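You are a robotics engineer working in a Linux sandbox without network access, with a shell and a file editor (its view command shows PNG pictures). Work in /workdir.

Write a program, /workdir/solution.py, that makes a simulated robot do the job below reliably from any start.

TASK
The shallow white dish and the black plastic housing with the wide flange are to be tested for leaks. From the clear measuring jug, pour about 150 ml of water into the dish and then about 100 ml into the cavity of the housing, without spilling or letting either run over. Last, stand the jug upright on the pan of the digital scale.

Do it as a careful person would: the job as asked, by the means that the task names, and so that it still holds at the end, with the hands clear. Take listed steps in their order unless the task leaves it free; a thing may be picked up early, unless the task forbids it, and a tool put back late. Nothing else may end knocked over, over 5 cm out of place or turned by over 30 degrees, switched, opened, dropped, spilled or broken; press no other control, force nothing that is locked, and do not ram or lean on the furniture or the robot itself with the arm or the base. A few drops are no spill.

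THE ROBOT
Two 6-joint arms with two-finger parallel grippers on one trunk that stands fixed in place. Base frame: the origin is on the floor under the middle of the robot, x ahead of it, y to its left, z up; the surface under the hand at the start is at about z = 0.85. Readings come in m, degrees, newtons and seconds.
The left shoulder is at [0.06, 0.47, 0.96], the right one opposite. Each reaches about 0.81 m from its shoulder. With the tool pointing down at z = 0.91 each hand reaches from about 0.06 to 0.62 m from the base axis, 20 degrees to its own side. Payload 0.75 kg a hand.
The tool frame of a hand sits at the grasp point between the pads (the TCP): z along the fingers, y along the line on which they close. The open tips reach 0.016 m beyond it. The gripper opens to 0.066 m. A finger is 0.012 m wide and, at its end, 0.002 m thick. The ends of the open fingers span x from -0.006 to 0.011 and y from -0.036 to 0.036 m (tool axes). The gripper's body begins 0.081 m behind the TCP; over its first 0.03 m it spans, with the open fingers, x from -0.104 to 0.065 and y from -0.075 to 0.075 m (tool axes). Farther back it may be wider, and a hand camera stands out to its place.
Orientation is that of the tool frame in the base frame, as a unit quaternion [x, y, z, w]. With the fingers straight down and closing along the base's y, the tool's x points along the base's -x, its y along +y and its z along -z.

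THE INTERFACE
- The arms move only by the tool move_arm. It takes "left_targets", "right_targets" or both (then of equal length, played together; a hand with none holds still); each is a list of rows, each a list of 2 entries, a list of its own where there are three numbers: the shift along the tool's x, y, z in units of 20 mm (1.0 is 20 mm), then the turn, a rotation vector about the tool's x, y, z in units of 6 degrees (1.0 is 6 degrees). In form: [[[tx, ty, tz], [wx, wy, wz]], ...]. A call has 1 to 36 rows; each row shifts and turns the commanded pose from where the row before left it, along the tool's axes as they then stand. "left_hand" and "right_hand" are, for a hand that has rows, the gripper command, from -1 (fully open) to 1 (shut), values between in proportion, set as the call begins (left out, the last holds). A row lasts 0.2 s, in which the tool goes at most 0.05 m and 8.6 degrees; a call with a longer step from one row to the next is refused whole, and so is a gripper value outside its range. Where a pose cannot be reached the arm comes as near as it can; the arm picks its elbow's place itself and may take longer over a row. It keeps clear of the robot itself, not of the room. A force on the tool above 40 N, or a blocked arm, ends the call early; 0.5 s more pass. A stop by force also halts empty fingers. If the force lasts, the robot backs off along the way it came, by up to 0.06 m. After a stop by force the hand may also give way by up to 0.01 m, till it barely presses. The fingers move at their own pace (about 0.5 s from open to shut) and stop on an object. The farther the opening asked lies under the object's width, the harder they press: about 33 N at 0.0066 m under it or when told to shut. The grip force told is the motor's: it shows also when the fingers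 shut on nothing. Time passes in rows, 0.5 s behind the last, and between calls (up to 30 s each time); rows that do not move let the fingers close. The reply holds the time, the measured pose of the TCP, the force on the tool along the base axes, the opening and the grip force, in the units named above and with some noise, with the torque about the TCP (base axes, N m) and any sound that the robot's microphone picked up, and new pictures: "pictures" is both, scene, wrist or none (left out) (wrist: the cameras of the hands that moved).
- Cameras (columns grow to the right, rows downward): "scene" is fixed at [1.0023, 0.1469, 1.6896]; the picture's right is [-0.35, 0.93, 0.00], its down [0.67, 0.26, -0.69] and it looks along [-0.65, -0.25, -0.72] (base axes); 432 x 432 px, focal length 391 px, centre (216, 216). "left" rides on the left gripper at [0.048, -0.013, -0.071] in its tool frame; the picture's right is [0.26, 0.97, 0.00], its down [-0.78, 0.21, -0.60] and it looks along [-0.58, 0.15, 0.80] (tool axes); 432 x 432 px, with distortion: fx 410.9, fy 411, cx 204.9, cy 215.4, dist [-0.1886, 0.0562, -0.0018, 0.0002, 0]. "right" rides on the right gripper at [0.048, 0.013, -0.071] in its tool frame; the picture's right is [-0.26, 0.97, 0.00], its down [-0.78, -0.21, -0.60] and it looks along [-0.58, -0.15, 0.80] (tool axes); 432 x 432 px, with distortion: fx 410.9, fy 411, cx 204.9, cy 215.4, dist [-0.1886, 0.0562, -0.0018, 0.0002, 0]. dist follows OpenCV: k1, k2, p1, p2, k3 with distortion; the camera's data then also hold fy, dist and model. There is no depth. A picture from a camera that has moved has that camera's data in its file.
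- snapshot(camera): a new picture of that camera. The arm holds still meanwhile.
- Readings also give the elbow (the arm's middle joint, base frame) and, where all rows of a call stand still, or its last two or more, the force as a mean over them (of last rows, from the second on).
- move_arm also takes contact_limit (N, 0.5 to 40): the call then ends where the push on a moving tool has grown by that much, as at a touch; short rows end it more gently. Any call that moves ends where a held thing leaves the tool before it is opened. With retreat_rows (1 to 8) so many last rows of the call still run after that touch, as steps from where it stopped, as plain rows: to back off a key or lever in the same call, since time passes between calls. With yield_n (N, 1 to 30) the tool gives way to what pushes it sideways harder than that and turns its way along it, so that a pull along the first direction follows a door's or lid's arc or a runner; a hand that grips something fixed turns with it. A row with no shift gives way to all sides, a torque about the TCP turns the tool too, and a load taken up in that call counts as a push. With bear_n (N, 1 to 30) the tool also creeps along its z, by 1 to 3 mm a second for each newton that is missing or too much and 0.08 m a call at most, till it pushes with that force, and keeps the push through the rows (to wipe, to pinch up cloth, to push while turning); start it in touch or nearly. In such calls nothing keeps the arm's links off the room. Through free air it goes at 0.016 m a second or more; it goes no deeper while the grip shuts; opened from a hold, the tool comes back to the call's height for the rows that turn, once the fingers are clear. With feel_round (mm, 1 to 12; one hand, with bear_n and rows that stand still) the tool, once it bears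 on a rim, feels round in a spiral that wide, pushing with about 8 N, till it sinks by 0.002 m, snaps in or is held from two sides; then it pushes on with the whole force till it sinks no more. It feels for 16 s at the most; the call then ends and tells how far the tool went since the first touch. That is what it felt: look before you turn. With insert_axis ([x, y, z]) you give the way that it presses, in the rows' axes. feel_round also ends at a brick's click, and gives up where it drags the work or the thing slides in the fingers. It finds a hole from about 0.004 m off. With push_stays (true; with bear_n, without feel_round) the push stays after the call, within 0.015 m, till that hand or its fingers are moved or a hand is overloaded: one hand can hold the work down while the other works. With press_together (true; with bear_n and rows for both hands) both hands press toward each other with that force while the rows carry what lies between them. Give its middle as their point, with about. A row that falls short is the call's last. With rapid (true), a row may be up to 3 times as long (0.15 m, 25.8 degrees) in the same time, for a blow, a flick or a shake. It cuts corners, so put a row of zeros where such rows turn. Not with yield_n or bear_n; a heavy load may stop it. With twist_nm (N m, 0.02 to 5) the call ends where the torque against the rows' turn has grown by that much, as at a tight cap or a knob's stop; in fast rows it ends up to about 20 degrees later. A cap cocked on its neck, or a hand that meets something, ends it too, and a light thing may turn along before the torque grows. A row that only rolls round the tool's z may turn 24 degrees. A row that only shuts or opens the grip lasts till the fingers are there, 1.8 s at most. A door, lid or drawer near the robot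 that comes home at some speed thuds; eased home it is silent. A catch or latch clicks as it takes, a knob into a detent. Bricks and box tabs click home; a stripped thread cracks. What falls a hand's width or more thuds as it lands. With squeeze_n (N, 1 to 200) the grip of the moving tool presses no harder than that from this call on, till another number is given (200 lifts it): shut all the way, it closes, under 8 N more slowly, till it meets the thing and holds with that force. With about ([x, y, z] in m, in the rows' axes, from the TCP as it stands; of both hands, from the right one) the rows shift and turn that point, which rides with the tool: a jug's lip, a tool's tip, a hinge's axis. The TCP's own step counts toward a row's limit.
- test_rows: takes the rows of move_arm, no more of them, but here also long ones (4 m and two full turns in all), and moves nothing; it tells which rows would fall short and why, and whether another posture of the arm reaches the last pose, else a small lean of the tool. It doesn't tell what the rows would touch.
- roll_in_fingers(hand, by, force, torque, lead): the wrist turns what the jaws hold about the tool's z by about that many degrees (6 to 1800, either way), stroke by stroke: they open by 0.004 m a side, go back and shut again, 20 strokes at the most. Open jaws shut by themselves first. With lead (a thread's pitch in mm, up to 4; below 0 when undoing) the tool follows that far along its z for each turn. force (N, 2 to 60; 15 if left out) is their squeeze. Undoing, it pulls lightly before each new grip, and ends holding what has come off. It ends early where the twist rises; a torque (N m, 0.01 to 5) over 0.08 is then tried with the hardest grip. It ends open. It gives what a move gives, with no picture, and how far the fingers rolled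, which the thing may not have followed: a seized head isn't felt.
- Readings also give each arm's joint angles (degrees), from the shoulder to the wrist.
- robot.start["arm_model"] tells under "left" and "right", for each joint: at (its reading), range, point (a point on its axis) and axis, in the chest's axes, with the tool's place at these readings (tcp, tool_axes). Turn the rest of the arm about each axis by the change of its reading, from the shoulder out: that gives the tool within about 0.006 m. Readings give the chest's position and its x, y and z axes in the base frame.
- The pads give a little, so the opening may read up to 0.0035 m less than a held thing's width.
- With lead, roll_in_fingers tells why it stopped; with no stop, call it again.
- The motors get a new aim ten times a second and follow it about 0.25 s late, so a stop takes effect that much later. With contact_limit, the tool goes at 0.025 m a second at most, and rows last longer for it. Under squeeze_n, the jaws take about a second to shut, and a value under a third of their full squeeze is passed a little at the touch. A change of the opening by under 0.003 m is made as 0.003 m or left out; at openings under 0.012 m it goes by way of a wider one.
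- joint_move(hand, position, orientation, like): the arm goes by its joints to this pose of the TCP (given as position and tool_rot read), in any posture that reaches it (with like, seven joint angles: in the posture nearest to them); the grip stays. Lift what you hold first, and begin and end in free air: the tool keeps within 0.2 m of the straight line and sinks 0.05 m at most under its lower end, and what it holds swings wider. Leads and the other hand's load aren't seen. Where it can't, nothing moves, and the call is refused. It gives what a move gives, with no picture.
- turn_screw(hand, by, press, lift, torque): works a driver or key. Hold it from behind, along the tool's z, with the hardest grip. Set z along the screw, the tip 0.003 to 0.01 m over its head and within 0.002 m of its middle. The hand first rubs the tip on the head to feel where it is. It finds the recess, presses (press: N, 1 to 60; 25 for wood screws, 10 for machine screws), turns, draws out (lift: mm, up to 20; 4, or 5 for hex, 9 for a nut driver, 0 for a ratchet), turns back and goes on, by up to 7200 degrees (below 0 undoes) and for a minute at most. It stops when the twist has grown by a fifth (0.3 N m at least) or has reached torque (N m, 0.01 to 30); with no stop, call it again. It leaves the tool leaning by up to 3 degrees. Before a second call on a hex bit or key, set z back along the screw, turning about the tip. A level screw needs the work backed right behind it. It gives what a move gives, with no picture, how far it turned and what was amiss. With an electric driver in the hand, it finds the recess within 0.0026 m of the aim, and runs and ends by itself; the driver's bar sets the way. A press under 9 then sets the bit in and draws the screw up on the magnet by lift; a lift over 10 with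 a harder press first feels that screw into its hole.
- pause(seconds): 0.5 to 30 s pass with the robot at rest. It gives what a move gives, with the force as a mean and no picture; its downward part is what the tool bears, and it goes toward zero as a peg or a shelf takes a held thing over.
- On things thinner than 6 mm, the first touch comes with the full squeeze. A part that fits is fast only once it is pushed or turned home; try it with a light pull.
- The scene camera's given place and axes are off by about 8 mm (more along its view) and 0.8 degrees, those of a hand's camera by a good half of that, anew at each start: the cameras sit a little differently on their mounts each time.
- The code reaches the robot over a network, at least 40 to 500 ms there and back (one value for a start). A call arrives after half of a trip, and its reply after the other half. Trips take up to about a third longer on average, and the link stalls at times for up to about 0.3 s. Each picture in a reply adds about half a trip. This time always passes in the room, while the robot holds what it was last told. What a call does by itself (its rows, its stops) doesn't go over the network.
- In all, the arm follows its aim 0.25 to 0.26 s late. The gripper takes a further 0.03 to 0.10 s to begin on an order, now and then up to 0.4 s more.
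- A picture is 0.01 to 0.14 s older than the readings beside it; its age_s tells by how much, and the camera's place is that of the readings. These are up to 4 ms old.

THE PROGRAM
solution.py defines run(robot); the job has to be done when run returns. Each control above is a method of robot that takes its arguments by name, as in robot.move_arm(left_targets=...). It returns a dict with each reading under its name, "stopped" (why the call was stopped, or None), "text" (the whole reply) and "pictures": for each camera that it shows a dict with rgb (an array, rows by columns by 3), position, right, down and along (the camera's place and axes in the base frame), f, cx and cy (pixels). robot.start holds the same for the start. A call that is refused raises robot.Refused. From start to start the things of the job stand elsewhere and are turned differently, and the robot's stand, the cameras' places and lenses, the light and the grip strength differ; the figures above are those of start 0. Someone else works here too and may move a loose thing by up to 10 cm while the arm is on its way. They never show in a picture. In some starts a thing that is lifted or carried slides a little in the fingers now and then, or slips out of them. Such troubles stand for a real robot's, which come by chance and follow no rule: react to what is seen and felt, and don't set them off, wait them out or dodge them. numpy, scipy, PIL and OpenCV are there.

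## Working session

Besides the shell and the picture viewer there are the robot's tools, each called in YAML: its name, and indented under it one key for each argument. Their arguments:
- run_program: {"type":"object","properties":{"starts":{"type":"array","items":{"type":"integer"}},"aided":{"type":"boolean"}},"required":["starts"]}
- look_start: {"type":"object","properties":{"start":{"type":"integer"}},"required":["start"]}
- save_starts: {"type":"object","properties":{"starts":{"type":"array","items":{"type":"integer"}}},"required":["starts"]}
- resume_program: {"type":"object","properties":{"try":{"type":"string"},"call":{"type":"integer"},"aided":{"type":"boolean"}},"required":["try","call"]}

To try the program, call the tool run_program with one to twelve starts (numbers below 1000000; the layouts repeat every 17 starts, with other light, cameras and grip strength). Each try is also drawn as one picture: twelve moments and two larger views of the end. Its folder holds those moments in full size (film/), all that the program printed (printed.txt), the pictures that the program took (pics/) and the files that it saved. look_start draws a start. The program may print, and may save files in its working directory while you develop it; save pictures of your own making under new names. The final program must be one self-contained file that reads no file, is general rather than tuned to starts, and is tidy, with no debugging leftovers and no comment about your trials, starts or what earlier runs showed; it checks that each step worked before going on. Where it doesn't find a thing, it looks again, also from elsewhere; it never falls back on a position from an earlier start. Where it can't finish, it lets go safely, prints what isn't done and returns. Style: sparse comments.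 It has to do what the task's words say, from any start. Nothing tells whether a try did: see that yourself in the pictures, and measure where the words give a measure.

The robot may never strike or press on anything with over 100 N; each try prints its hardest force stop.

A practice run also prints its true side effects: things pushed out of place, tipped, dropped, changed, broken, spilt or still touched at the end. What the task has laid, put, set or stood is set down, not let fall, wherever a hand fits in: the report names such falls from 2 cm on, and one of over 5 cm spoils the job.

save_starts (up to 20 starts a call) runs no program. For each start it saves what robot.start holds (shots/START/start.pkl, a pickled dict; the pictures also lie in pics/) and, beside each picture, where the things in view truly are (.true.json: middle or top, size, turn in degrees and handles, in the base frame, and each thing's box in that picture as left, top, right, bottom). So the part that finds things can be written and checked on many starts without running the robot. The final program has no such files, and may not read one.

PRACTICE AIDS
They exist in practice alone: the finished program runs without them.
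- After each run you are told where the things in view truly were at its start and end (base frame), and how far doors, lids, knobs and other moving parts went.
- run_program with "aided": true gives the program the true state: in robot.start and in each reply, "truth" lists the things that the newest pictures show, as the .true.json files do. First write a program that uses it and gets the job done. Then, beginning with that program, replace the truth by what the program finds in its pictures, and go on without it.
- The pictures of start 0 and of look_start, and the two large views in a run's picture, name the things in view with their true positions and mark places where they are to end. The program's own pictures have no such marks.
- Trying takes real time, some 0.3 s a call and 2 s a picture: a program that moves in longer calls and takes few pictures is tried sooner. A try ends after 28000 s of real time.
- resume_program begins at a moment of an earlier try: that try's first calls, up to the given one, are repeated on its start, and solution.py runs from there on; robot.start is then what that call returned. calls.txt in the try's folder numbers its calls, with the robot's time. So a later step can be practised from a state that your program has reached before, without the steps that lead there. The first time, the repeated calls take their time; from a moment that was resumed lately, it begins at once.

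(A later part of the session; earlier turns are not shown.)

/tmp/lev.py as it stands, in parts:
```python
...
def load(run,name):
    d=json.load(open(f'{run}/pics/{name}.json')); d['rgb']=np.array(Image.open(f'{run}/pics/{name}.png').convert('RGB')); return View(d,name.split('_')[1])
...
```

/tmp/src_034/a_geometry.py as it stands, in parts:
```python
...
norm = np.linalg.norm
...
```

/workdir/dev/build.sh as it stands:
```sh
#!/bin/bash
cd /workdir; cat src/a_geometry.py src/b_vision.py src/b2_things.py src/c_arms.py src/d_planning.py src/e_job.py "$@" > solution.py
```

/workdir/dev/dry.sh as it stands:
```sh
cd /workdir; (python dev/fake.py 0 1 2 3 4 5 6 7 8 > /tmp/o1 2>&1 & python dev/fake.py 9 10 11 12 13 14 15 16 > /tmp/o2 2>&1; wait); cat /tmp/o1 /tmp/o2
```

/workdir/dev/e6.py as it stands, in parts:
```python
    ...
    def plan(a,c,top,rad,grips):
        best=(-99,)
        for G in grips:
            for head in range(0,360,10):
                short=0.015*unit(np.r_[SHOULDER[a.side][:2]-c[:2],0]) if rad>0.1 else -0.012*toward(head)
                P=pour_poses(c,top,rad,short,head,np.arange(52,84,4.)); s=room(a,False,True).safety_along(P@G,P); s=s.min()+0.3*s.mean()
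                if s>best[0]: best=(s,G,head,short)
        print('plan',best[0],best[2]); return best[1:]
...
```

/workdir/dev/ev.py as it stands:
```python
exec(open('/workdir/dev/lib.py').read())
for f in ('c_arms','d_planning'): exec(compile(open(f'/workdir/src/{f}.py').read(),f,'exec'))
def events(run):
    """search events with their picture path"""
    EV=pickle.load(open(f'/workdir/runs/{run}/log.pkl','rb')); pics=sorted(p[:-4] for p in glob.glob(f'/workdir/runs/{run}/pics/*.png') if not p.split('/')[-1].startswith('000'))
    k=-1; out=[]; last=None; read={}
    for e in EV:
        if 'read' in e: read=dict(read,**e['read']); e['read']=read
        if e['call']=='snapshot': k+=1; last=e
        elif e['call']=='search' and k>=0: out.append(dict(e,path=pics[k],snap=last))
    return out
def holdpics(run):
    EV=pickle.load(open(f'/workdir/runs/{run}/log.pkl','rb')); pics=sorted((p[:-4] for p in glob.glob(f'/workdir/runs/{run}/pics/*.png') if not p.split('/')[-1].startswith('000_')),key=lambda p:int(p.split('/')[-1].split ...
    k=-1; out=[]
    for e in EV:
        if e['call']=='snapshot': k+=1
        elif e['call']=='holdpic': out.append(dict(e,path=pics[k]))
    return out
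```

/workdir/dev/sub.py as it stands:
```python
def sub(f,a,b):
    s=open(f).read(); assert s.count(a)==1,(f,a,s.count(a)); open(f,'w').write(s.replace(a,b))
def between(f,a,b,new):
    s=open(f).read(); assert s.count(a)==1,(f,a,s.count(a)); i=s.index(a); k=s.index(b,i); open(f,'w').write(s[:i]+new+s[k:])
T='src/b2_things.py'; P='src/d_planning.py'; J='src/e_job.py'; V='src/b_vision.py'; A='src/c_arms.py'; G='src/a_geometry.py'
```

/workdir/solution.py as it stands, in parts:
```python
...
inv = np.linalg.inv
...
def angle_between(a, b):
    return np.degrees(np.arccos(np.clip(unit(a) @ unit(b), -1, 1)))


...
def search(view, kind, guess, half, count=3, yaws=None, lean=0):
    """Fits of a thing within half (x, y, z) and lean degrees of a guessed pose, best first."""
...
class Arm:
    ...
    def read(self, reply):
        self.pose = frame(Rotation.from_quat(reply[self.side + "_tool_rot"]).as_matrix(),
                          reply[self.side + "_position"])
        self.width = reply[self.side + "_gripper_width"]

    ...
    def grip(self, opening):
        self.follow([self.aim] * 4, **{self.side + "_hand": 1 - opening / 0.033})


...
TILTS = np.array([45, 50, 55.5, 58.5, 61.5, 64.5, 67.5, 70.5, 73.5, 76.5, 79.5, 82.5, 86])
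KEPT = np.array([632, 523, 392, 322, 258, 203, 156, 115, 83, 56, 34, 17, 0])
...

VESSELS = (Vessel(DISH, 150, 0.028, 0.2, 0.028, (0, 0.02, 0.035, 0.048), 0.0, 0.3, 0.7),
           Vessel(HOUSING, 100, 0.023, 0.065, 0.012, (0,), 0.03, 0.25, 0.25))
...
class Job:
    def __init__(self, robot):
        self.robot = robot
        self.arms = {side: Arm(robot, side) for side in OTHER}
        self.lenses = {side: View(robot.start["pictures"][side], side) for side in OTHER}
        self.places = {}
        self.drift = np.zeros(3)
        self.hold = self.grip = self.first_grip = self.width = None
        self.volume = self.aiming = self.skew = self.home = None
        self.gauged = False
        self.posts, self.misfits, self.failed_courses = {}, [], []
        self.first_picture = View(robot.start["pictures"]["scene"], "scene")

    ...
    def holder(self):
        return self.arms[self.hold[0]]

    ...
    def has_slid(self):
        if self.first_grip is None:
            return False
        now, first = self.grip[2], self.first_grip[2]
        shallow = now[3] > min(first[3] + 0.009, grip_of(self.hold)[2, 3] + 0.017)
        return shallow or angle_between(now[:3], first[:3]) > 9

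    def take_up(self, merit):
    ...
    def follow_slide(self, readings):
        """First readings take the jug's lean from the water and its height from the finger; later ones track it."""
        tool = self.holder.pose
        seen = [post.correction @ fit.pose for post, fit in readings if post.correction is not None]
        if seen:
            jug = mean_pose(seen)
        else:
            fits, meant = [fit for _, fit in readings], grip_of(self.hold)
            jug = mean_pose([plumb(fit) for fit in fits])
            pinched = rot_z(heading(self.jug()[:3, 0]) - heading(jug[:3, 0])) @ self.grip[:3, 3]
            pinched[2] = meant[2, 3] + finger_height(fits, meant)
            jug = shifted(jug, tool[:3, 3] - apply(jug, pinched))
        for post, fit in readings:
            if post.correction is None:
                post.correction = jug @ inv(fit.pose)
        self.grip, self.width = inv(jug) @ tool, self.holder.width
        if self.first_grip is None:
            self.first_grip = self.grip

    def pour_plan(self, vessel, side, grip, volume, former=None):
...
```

View /tmp/a.png

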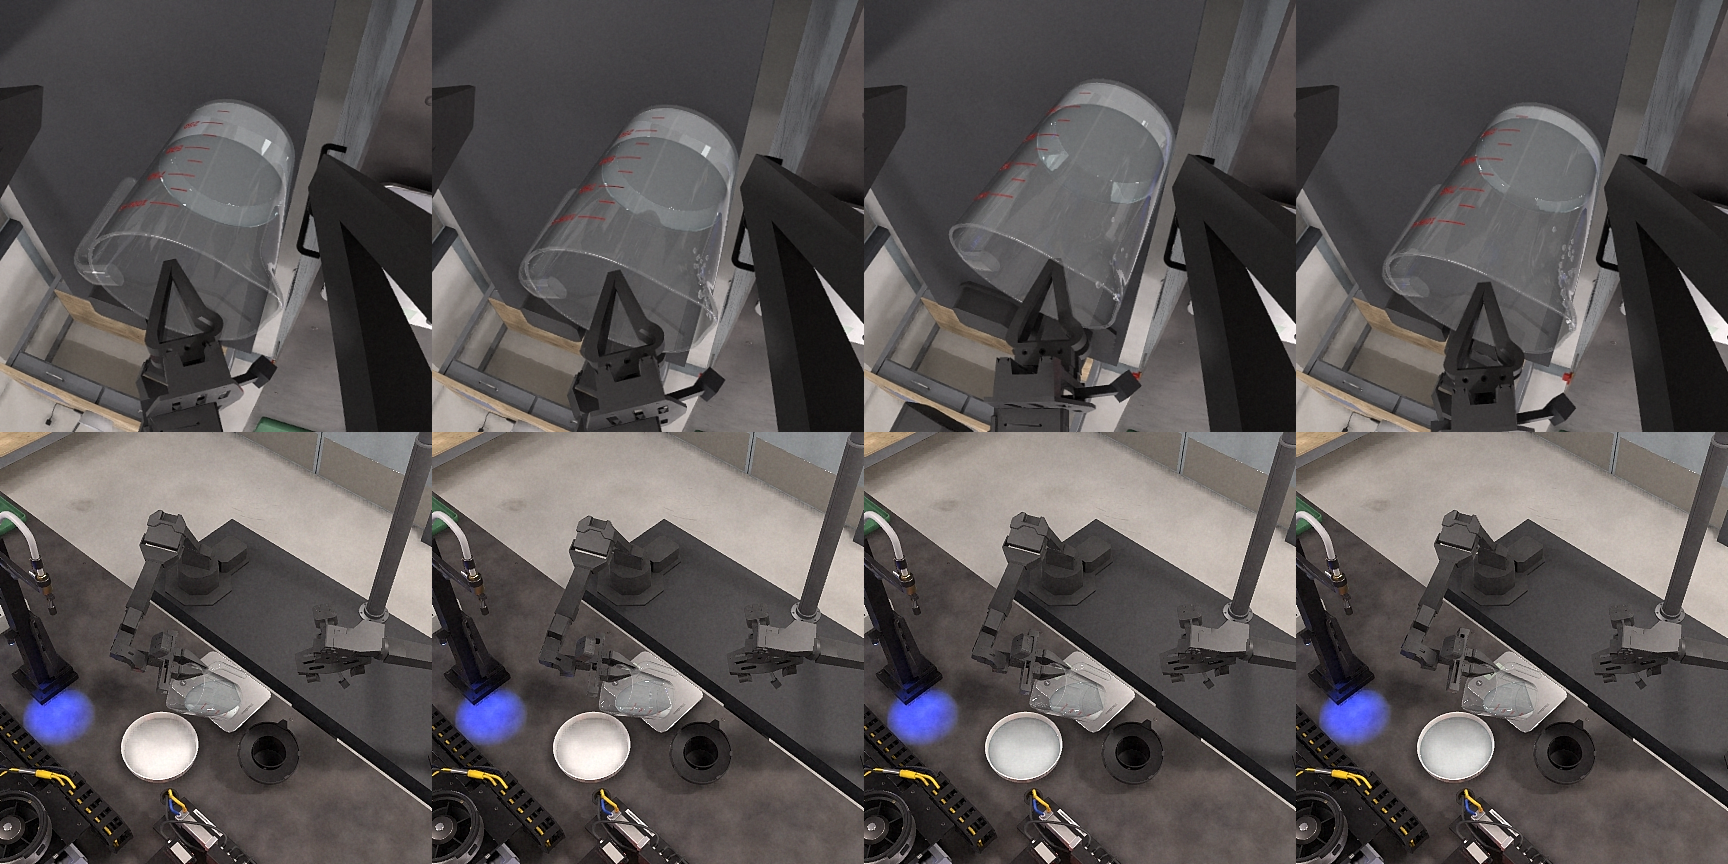

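```bash
cd /workdir && cat > /tmp/pours.py <<'E'
import re,glob,sys,numpy as np
sys.path.insert(0,'/workdir')
from solution import TILTS,KEPT
num=r'-?\d+\.?\d*'
for f in sorted(glob.glob('runs/03[0-7]*/dbg.txt')+glob.glob('runs/02[6-9]*/dbg.txt')):
    hold=None; G=[]; plan=None; out=[]
    for l in open(f):
        if ' pick (' in l and 'read tilt' in l: hold=re.search(r"pick \('(.)\w+', (-?\d+), (\d+)\)",l).groups(); G=[]; plan=None
        elif ' plan course' in l: plan=dict(goal=float(re.search(r'goal (%s)'%num,l)[1]),lag=float(re.search(r'lag (%s)'%num,l)[1]),w='-',top=None,V=V)
        elif 'WATER' in l and plan: plan['w']='W'
        elif 'TOP' in l and plan: plan['top']=1
        elif ' measure V=' in l:
            V=float(re.search(r'V=(%s)'%num,l)[1]); g=np.array([float(x) for x in re.findall(num,l.split(' grip ')[1])])
            if plan and plan['top']:
                want=np.interp(plan['goal'],TILTS,KEPT)
                pre=G[-1]-G[0]; dur=g-G[-1]
                out.append('%s %-9s %s lag %4.1f V %3.0f>%3.0f over %4.0f | since first z %5.1f rx %5.1f ry %5.1f | during z %5.1f rx %5.1f ry %5.1f'%(f[5:17],'%s%s/%s'%hold,plan['w'],plan['lag'],plan['V'],V,want-V,pre[2],pre[3],pre[4],dur[2],dur[3],dur[4]))
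            G.append(g); plan=None
    print('\n'.join(out))
E
python /tmp/pours.py | grep . > /tmp/pours.txt; wc -l /tmp/pours.txt; echo; awk '{ok=0; for(i=1;i<=NF;i++){ if(($i=="rx"||$i=="ry") && ($(i+1)>2.5||$(i+1)<-2.5)) ok=1}; if(ok) print}' /tmp/pours.txt; echo; python - <<'E'
import re,numpy as np
L=[l for l in open('/tmp/pours.txt') if l.startswith('03')]
for name,sel in (('dish first W',lambda l:' W ' in l and float(re.search(r'V +(\d+)>',l)[1])>270),('housing W',lambda l:' W ' in l and float(re.search(r'V +(\d+)>',l)[1])<230),('blind',lambda l:' - ' in l and 'lag -5.0' not in l)):
    o=np.array([float(re.search(r'over +(-?\d+)',l)[1]) for l in L if sel(l)]); print(name,len(o),np.sort(o).astype(int))
E
```

```text
95 /tmp/pours.txt

026_start73/ r-35/24   - lag  1.7 V 160>149 over   -1 | since first z   3.8 rx  -0.9 ry   0.3 | during z  14.7 rx  -3.2 ry   1.4
026_start74/ r-57/35   - lag  2.5 V 294>135 over   27 | since first z  -3.4 rx   2.1 ry  -1.8 | during z  -4.0 rx   2.5 ry  -3.8
026_start74/ l35/0     W lag -5.0 V 129> 26 over    3 | since first z   0.0 rx   0.0 ry   0.0 | during z  16.5 rx   5.0 ry   4.9
026_start97/ r-35/24   - lag  1.7 V 322>190 over   -4 | since first z  -0.4 rx  -0.1 ry   0.3 | during z  18.3 rx  -4.2 ry   2.1
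026_start97/ l35/0     W lag -5.0 V 183>104 over  -21 | since first z   0.0 rx   0.0 ry   0.0 | during z   9.4 rx  10.7 ry   7.4
026_start97/ l35/0     - lag -0.2 V 102>104 over  -23 | since first z   0.0 rx   0.0 ry   0.0 | during z  -2.1 rx   3.6 ry   3.2
026_start97/ l35/0     - lag -0.2 V 104> 97 over  -18 | since first z  -2.1 rx   3.6 ry   3.2 | during z   3.0 rx   0.4 ry   0.3
026_start97/ l35/0     - lag  1.6 V  97> 94 over  -16 | since first z   0.9 rx   4.0 ry   3.5 | during z   8.6 rx   3.5 ry   2.0
026_start99/ r-57/35   - lag  2.8 V 182> 90 over   76 | since first z   0.0 rx   0.0 ry   0.0 | during z  -2.1 rx   3.4 ry  -5.5
032_start107 r35/12    W lag -5.0 V 317>161 over    6 | since first z   0.0 rx   0.0 ry   0.0 | during z   8.6 rx   2.0 ry   2.6
032_start108 l35/0     W lag -5.0 V 175> 78 over   -4 | since first z   0.0 rx   0.0 ry   0.0 | during z   2.9 rx   3.5 ry   3.6
032_start109 r-57/35   - lag -5.0 V 323>274 over -101 | since first z   0.0 rx   0.0 ry   0.0 | during z   0.3 rx   3.7 ry  -0.7
032_start109 r-57/35   - lag  1.1 V 274>169 over    1 | since first z   0.3 rx   3.7 ry  -0.7 | during z  -2.7 rx   1.9 ry  -2.3
032_start111 r57/35    W lag -5.0 V 299>143 over    7 | since first z   0.0 rx   0.0 ry   0.0 | during z  -2.3 rx  -2.6 ry  -3.9
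032_start111 l35/0     W lag -5.0 V 140> 37 over    3 | since first z   0.0 rx   0.0 ry   0.0 | during z   3.4 rx   6.1 ry   4.2
033_start121 r-35/12   W lag -5.0 V 310>160 over    0 | since first z   0.0 rx   0.0 ry   0.0 | during z  14.9 rx  -5.2 ry   1.4
033_start127 r35/12    - lag -5.0 V 300>293 over -145 | since first z   0.0 rx   0.0 ry   0.0 | during z   8.8 rx   3.7 ry   2.0
033_start127 r35/12    W lag  1.2 V 293>146 over    0 | since first z   8.8 rx   3.7 ry   2.0 | during z  10.0 rx   3.1 ry   1.9
033_start127 l35/0     W lag -5.0 V 144> 43 over    3 | since first z   6.6 rx   1.0 ry   0.8 | during z   8.2 rx   5.4 ry   4.3
033_start130 r-35/12   - lag  3.3 V 205>175 over    1 | since first z   2.7 rx  -3.7 ry   3.1 | during z  -1.8 rx  -0.6 ry   1.2
033_start130 l35/24    W lag -5.0 V 171>105 over  -34 | since first z   1.7 rx  -3.0 ry   1.9 | during z  -2.1 rx  -1.0 ry   1.6
033_start130 l35/24    - lag -5.0 V 107>105 over  -36 | since first z  -0.2 rx  -3.5 ry   3.6 | during z  -0.7 rx  -0.2 ry  -0.1
033_start130 l35/24    - lag -1.5 V 105>101 over  -34 | since first z  -0.9 rx  -3.7 ry   3.5 | during z   2.1 rx   0.1 ry  -0.1
033_start130 l35/24    - lag -5.0 V  98>100 over  -35 | since first z   1.4 rx  -3.7 ry   3.2 | during z   0.2 rx  -0.1 ry   0.2
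033_start130 l35/24    - lag -1.4 V 100> 96 over  -33 | since first z   1.6 rx  -3.8 ry   3.4 | during z  -0.8 rx   0.1 ry   0.1
033_start130 l35/24    - lag -5.0 V  96> 94 over  -33 | since first z   0.3 rx  -3.9 ry   3.3 | during z  -1.3 rx  -0.1 ry   0.0
033_start130 l35/24    - lag -5.0 V  94> 96 over  -34 | since first z   0.9 rx  -4.0 ry   3.0 | during z  -0.3 rx   0.1 ry   0.3
033_start130 l35/24    - lag -5.0 V  96> 95 over  -34 | since first z   0.4 rx  -4.2 ry   3.1 | during z  -0.8 rx   0.1 ry  -0.1
033_start131 l35/0     W lag -5.0 V 170> 92 over  -21 | since first z   3.3 rx   2.9 ry   0.8 | during z   0.5 rx   7.8 ry   4.7
034_start130 r-35/12   - lag  3.7 V 239>179 over   -3 | since first z   3.0 rx  -3.9 ry   4.5 | during z   0.6 rx  -0.6 ry   0.9
034_start130 l35/24    W lag -5.0 V 178> 81 over   -6 | since first z   0.0 rx   0.0 ry   0.0 | during z   0.7 rx  -3.5 ry   3.3
037_start206 r-57/35   - lag -5.0 V 306>304 over -148 | since first z   0.0 rx   0.0 ry   0.0 | during z   6.2 rx   3.7 ry   1.3
037_start206 r-57/35   - lag -0.8 V 304>218 over  -65 | since first z   6.2 rx   3.7 ry   1.3 | during z   5.7 rx   2.1 ry   1.2
037_start206 r-35/12   - lag -5.0 V 218>219 over  -67 | since first z   0.0 rx   0.0 ry   0.0 | during z  12.3 rx  -3.0 ry  -1.1
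037_start206 r-35/12   - lag  0.8 V 171>166 over  -18 | since first z   8.1 rx  -1.7 ry  -0.5 | during z   9.4 rx  -4.9 ry   2.7
037_start206 r-35/12   - lag  0.8 V 168>144 over    2 | since first z   0.0 rx   0.0 ry   0.0 | during z  14.1 rx  -5.6 ry   2.1

dish first W 15 [-99 -14 -10  -7  -5  -3  -2  -2   0   0   1   6   7  10  20]
housing W 20 [-34 -21 -19  -6  -6  -4  -4  -4  -2  -1   0   1   2   2   3   3   3   4
   4   5]
blind 18 [-65 -61 -34 -33 -27 -20 -18  -9  -8  -3  -3  -2  -1   1   1   2   3   8]
```

```bash
cd /workdir && cat dev/charts.py; grep -h "lip_error" runs/03[2-7]*/dbg.txt | python -c "
import sys,re,numpy as np
E=[]
for l in sys.stdin:
    v=[float(x) for x in re.findall(r'-?\d+\.?\d*',l.split('lip_error')[1])]
    if len(v)==6: E.append(np.array(v[:3])-v[3:])
E=np.array(E); print(len(E)); print(np.sort(np.linalg.norm(E[:,:2],axis=1)).round())"
```

```text
exec(open('/workdir/dev/ev.py').read())
def sights(run):
    EV=pickle.load(open(f'/workdir/runs/{run}/log.pkl','rb')); pics=sorted((p[:-4] for p in glob.glob(f'/workdir/runs/{run}/pics/*.png') if not p.split('/')[-1].startswith('000_')),key=lambda p:int(p.split('/')[-1].split('_')[0]))
    k=-1; out=[]; cur=[]; H={}
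    for e in EV:
        if e['call']=='snapshot': k+=1
        elif e['call']=='chart': cur.append(dict(e,paths=[pics[k-3],pics[k-1]] if e['cam']=='scene' else [pics[k-2],pics[k]]))
        elif e['call']=='sight': out.append(dict(e,run=run,charts=cur)); cur=[]
    return out
def true_px(s,c,view):
    J=shifted(s['jug'],s['expected']); skew=c['jugs'][1]@inv(J)
    return view.locate(apply(skew,apply(s['jug'],LIP)+s['true']/1000))
if __name__=='__main__':
    ims=[]
    for s in sights(sys.argv[1]):
        if str(s['n']) not in sys.argv[2:]: continue
        for c in s['charts']:
            V=[vw(p) for p in c['paths']]; C=lip_chart(V,c['jugs'],c['hand']); lip=apply(c['jugs'][1],LIP); ctr=V[1].locate(lip); pm=V[1].focal[0]/norm(lip-V[1].pose[:3,3]); h=int(0.1*pm)
            t=true_px(s,c,V[1]); rr,cc=np.indices(C.shape); Cm=np.where(np.hypot(cc-ctr[0],rr-ctr[1])<0.06*pm,C,-9); m=np.unravel_index(Cm.argmax(),C.shape)[::-1]
            for im in (V[1].picture['rgb'][...,::-1],cv2.cvtColor((255*brightened(*V,lip)).astype(np.uint8),8),cv2.cvtColor((255*np.clip(C,0,1)).astype(np.uint8),8)):
                z=300/(2*h); M=np.array([[z,0,150-z*ctr[0]],[0,z,150-z*ctr[1]]]); im=cv2.warpAffine(np.ascontiguousarray(im),M,(300,300),flags=cv2.INTER_CUBIC)
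                for p,col in ((t,(0,255,0)),(m,(0,0,255))): cv2.circle(im,tuple(int(x) for x in M@[*p,1]),3,col,-1)
                ims.append(im)
    tile(ims,6)
106
[ 0.  1.  2.  3.  3.  4.  4.  4.  4.  4.  4.  4.  4.  4.  5.  5.  5.  5.
  5.  5.  6.  7.  7.  7.  7.  7.  7.  8.  8.  8.  8.  9.  9.  9.  9.  9.
 10. 10. 10. 10. 10. 11. 11. 11. 11. 12. 12. 12. 12. 13. 13. 13. 13. 13.
 13. 13. 13. 13. 13. 13. 13. 14. 14. 14. 14. 14. 14. 14. 14. 14. 15. 15.
 15. 16. 16. 16. 16. 16. 16. 16. 16. 16. 16. 17. 17. 17. 17. 18. 18. 18.
 18. 18. 18. 19. 19. 19. 20. 20. 20. 20. 21. 21. 24. 26. 27. 27.]
```

```bash
cd /workdir && cat > /tmp/jolt.py <<'E'
import re,glob,sys,pickle,numpy as np
sys.path.insert(0,'/workdir')
from solution import angle_between
R=[]
for f in sorted(glob.glob('runs/03[0-7]*/dbg.txt')):
    try: EV=pickle.load(open(f.replace('dbg.txt','log.pkl'),'rb'))
    except Exception: continue
    C={e['n']:e for e in EV if 'hold' in e and 'read' in e}; first=None
    for l in open(f):
        if ' pick (' in l: first=None
        if ' measure V=' in l:
            n=int(l.split()[0])
            if n+1 not in C or C[n+1]['hold'] is None: continue
            a,b=C[n]['grip'],C[n+1]['grip']
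            if first is None: first=b; continue
            R.append((angle_between(a[2,:3],b[2,:3]),angle_between(first[2,:3],b[2,:3]),1000*(b[2,3]-first[2,3]),C[n]['hold'],f[5:17],n))
R.sort(key=lambda r:r[0])
print(len(R),np.round([r[0] for r in R],1))
for r in R:
    if r[0]>3 or r[3][2]>30: print('jolt %.1f total %.1f z %.1f'%r[:3],*r[3:])
E
python /tmp/jolt.py
```

```text
99 [0.  0.1 0.1 0.1 0.1 0.1 0.1 0.1 0.2 0.2 0.2 0.2 0.2 0.2 0.2 0.2 0.2 0.2
 0.2 0.2 0.2 0.3 0.3 0.3 0.3 0.3 0.3 0.3 0.3 0.4 0.4 0.5 0.5 0.5 0.5 0.5
 0.6 0.6 0.6 0.6 0.7 0.7 0.7 0.7 0.8 0.8 0.9 0.9 1.  1.  1.  1.  1.1 1.1
 1.1 1.1 1.2 1.2 1.2 1.3 1.4 1.4 1.7 1.8 1.8 1.8 1.9 1.9 2.  2.  2.1 2.1
 2.3 2.4 2.5 2.5 2.5 2.8 2.8 2.9 3.  3.1 3.2 3.3 3.6 3.6 3.6 4.2 4.8 5.
 5.1 5.4 5.6 6.  6.9 7.1 7.4 7.7 9.1]
jolt 0.7 total 2.4 z -0.1 ('right', 57, 35) 032_start117 111
jolt 0.9 total 2.1 z 1.0 ('right', 57, 35) 032_start102 85
jolt 1.2 total 0.8 z 0.8 ('right', 57, 35) 032_start116 62
jolt 1.7 total 1.2 z 3.5 ('right', 57, 35) 032_start112 62
jolt 1.9 total 1.4 z 1.9 ('right', 57, 35) 032_start102 67
jolt 1.9 total 6.4 z -2.4 ('right', -57, 35) 032_start109 84
jolt 2.0 total 1.1 z 0.1 ('left', -57, 35) 035_start135 168
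jolt 2.4 total 4.7 z -2.3 ('right', 57, 35) 032_start111 81
jolt 3.0 total 3.0 z 3.3 ('left', 35, 0) 033_start131 161
jolt 3.1 total 3.1 z 14.1 ('right', -35, 24) 033_start131 38
jolt 3.2 total 3.2 z 12.3 ('right', -35, 12) 037_start206 141
jolt 3.3 total 3.3 z 8.6 ('right', 35, 12) 032_start107 71
jolt 3.6 total 3.6 z 1.7 ('left', 35, 24) 033_start130 215
jolt 3.6 total 7.8 z 18.8 ('right', 35, 12) 033_start127 184
jolt 3.6 total 5.4 z 11.9 ('right', -57, 35) 037_start206 97
jolt 4.2 total 4.2 z 8.8 ('right', 35, 12) 033_start127 157
jolt 4.8 total 4.8 z 0.7 ('left', 35, 24) 034_start130 239
jolt 5.0 total 5.0 z 2.9 ('left', 35, 0) 032_start108 208
jolt 5.1 total 3.8 z 0.3 ('right', -57, 35) 032_start109 66
jolt 5.4 total 5.4 z 14.9 ('right', -35, 12) 033_start121 111
jolt 5.6 total 7.0 z 17.4 ('right', -35, 12) 037_start206 204
jolt 6.0 total 6.0 z 14.0 ('right', -35, 12) 037_start206 251
jolt 6.9 total 8.2 z 14.8 ('left', 35, 0) 033_start127 310
jolt 7.1 total 3.3 z 6.2 ('right', -57, 35) 037_start206 79
jolt 7.4 total 7.4 z 3.4 ('left', 35, 0) 032_start111 199
jolt 7.7 total 7.7 z 11.2 ('left', 35, 0) 033_start121 154
jolt 9.1 total 12.1 z 3.8 ('left', 35, 0) 033_start131 231
```

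```bash
cd /workdir && cp -r src /tmp/src_036 && python - <<'E'
exec(open('dev/sub.py').read())
sub(J,'''        return shallow or angle_between(now[:3], first[:3]) > 9
''','''        return shallow or self.jolt > 4.5 or angle_between(now[:3], first[:3]) > 9
''')
sub(J,'''        self.grip, self.width = inv(jug) @ tool, self.holder.width
        if self.first_grip is None:
            self.first_grip = self.grip
''','''        expected, self.grip, self.width = self.grip, inv(jug) @ tool, self.holder.width
        self.jolt = angle_between(expected[2, :3], self.grip[2, :3])
        if self.first_grip is None:
            self.first_grip, self.jolt = self.grip, 0
''')
sub(J,'''        self.hold = self.grip = self.first_grip = self.width = None
''','''        self.hold = self.grip = self.first_grip = self.jolt = self.width = None
''')
sub(P,'0.0, 0.3, 0.7)','0.0, 0.3, 0.45)')
E
sh dev/build.sh dev/log.py && sh dev/dry.sh 2>&1 | sed 's/.*| dish/dish/' | cut -c1-100; sh dev/build.sh; diff /tmp/final_036.py solution.py; cp solution.py /tmp/final_038.py; uptime
```

```text
dish: 158 ml housing: 103 ml Done. | t 293 pics 68 calls 184 cpu 5
dish: 152 ml housing: 104 ml Done. | t 334 pics 78 calls 209 cpu 6
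dish: 157 ml housing: 102 ml Done. | t 292 pics 68 calls 184 cpu 6
dish: 154 ml housing: 104 ml Done. | t 418 pics 103 calls 264 cpu 9
dish: 161 ml housing: 104 ml Done. | t 297 pics 64 calls 177 cpu 6
dish: 156 ml housing: 102 ml Done. | t 306 pics 62 calls 176 cpu 6
dish: 154 ml housing: 104 ml Done. | t 374 pics 85 calls 230 cpu 10
dish: 161 ml housing: 104 ml Done. | t 261 pics 65 calls 167 cpu 5
dish: 155 ml housing: 101 ml Done. | t 286 pics 56 calls 161 cpu 5
dish: 156 ml housing: 102 ml Done. | t 305 pics 66 calls 180 cpu 5
dish: 156 ml housing: 101 ml Done. | t 287 pics 60 calls 169 cpu 5
dish: 160 ml housing: 104 ml Done. | t 292 pics 68 calls 184 cpu 5
dish: 153 ml housing: 100 ml Done. | t 295 pics 66 calls 180 cpu 5
dish: 154 ml housing: 102 ml Done. | t 401 pics 93 calls 245 cpu 9
dish: 148 ml housing: 104 ml Done. | t 343 pics 79 calls 212 cpu 6
dish: 155 ml housing: 101 ml Done. | t 247 pics 55 calls 147 cpu 5
dish: 159 ml housing: 104 ml Done. | t 286 pics 64 calls 176 cpu 7
902c902
< VESSELS = (Vessel(DISH, 150, 0.028, 0.2, 0.028, (0, 0.02, 0.035, 0.048), 0.0, 0.3, 0.7),
---
> VESSELS = (Vessel(DISH, 150, 0.028, 0.2, 0.028, (0, 0.02, 0.035, 0.048), 0.0, 0.3, 0.45),
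955c955
<         self.hold = self.grip = self.first_grip = self.width = None
---
>         self.hold = self.grip = self.first_grip = self.jolt = self.width = None
1163c1163
<         return shallow or angle_between(now[:3], first[:3]) > 9
---
>         return shallow or self.jolt > 4.5 or angle_between(now[:3], first[:3]) > 9
1344c1344,1345
<         self.grip, self.width = inv(jug) @ tool, self.holder.width
---
>         expected, self.grip, self.width = self.grip, inv(jug) @ tool, self.holder.width
>         self.jolt = angle_between(expected[2, :3], self.grip[2, :3])
1346c1347
<             self.first_grip = self.grip
---
>             self.first_grip, self.jolt = self.grip, 0
 05:31:56 up 19:28,  0 users,  load average: 1.27, 0.45, 0.20
```

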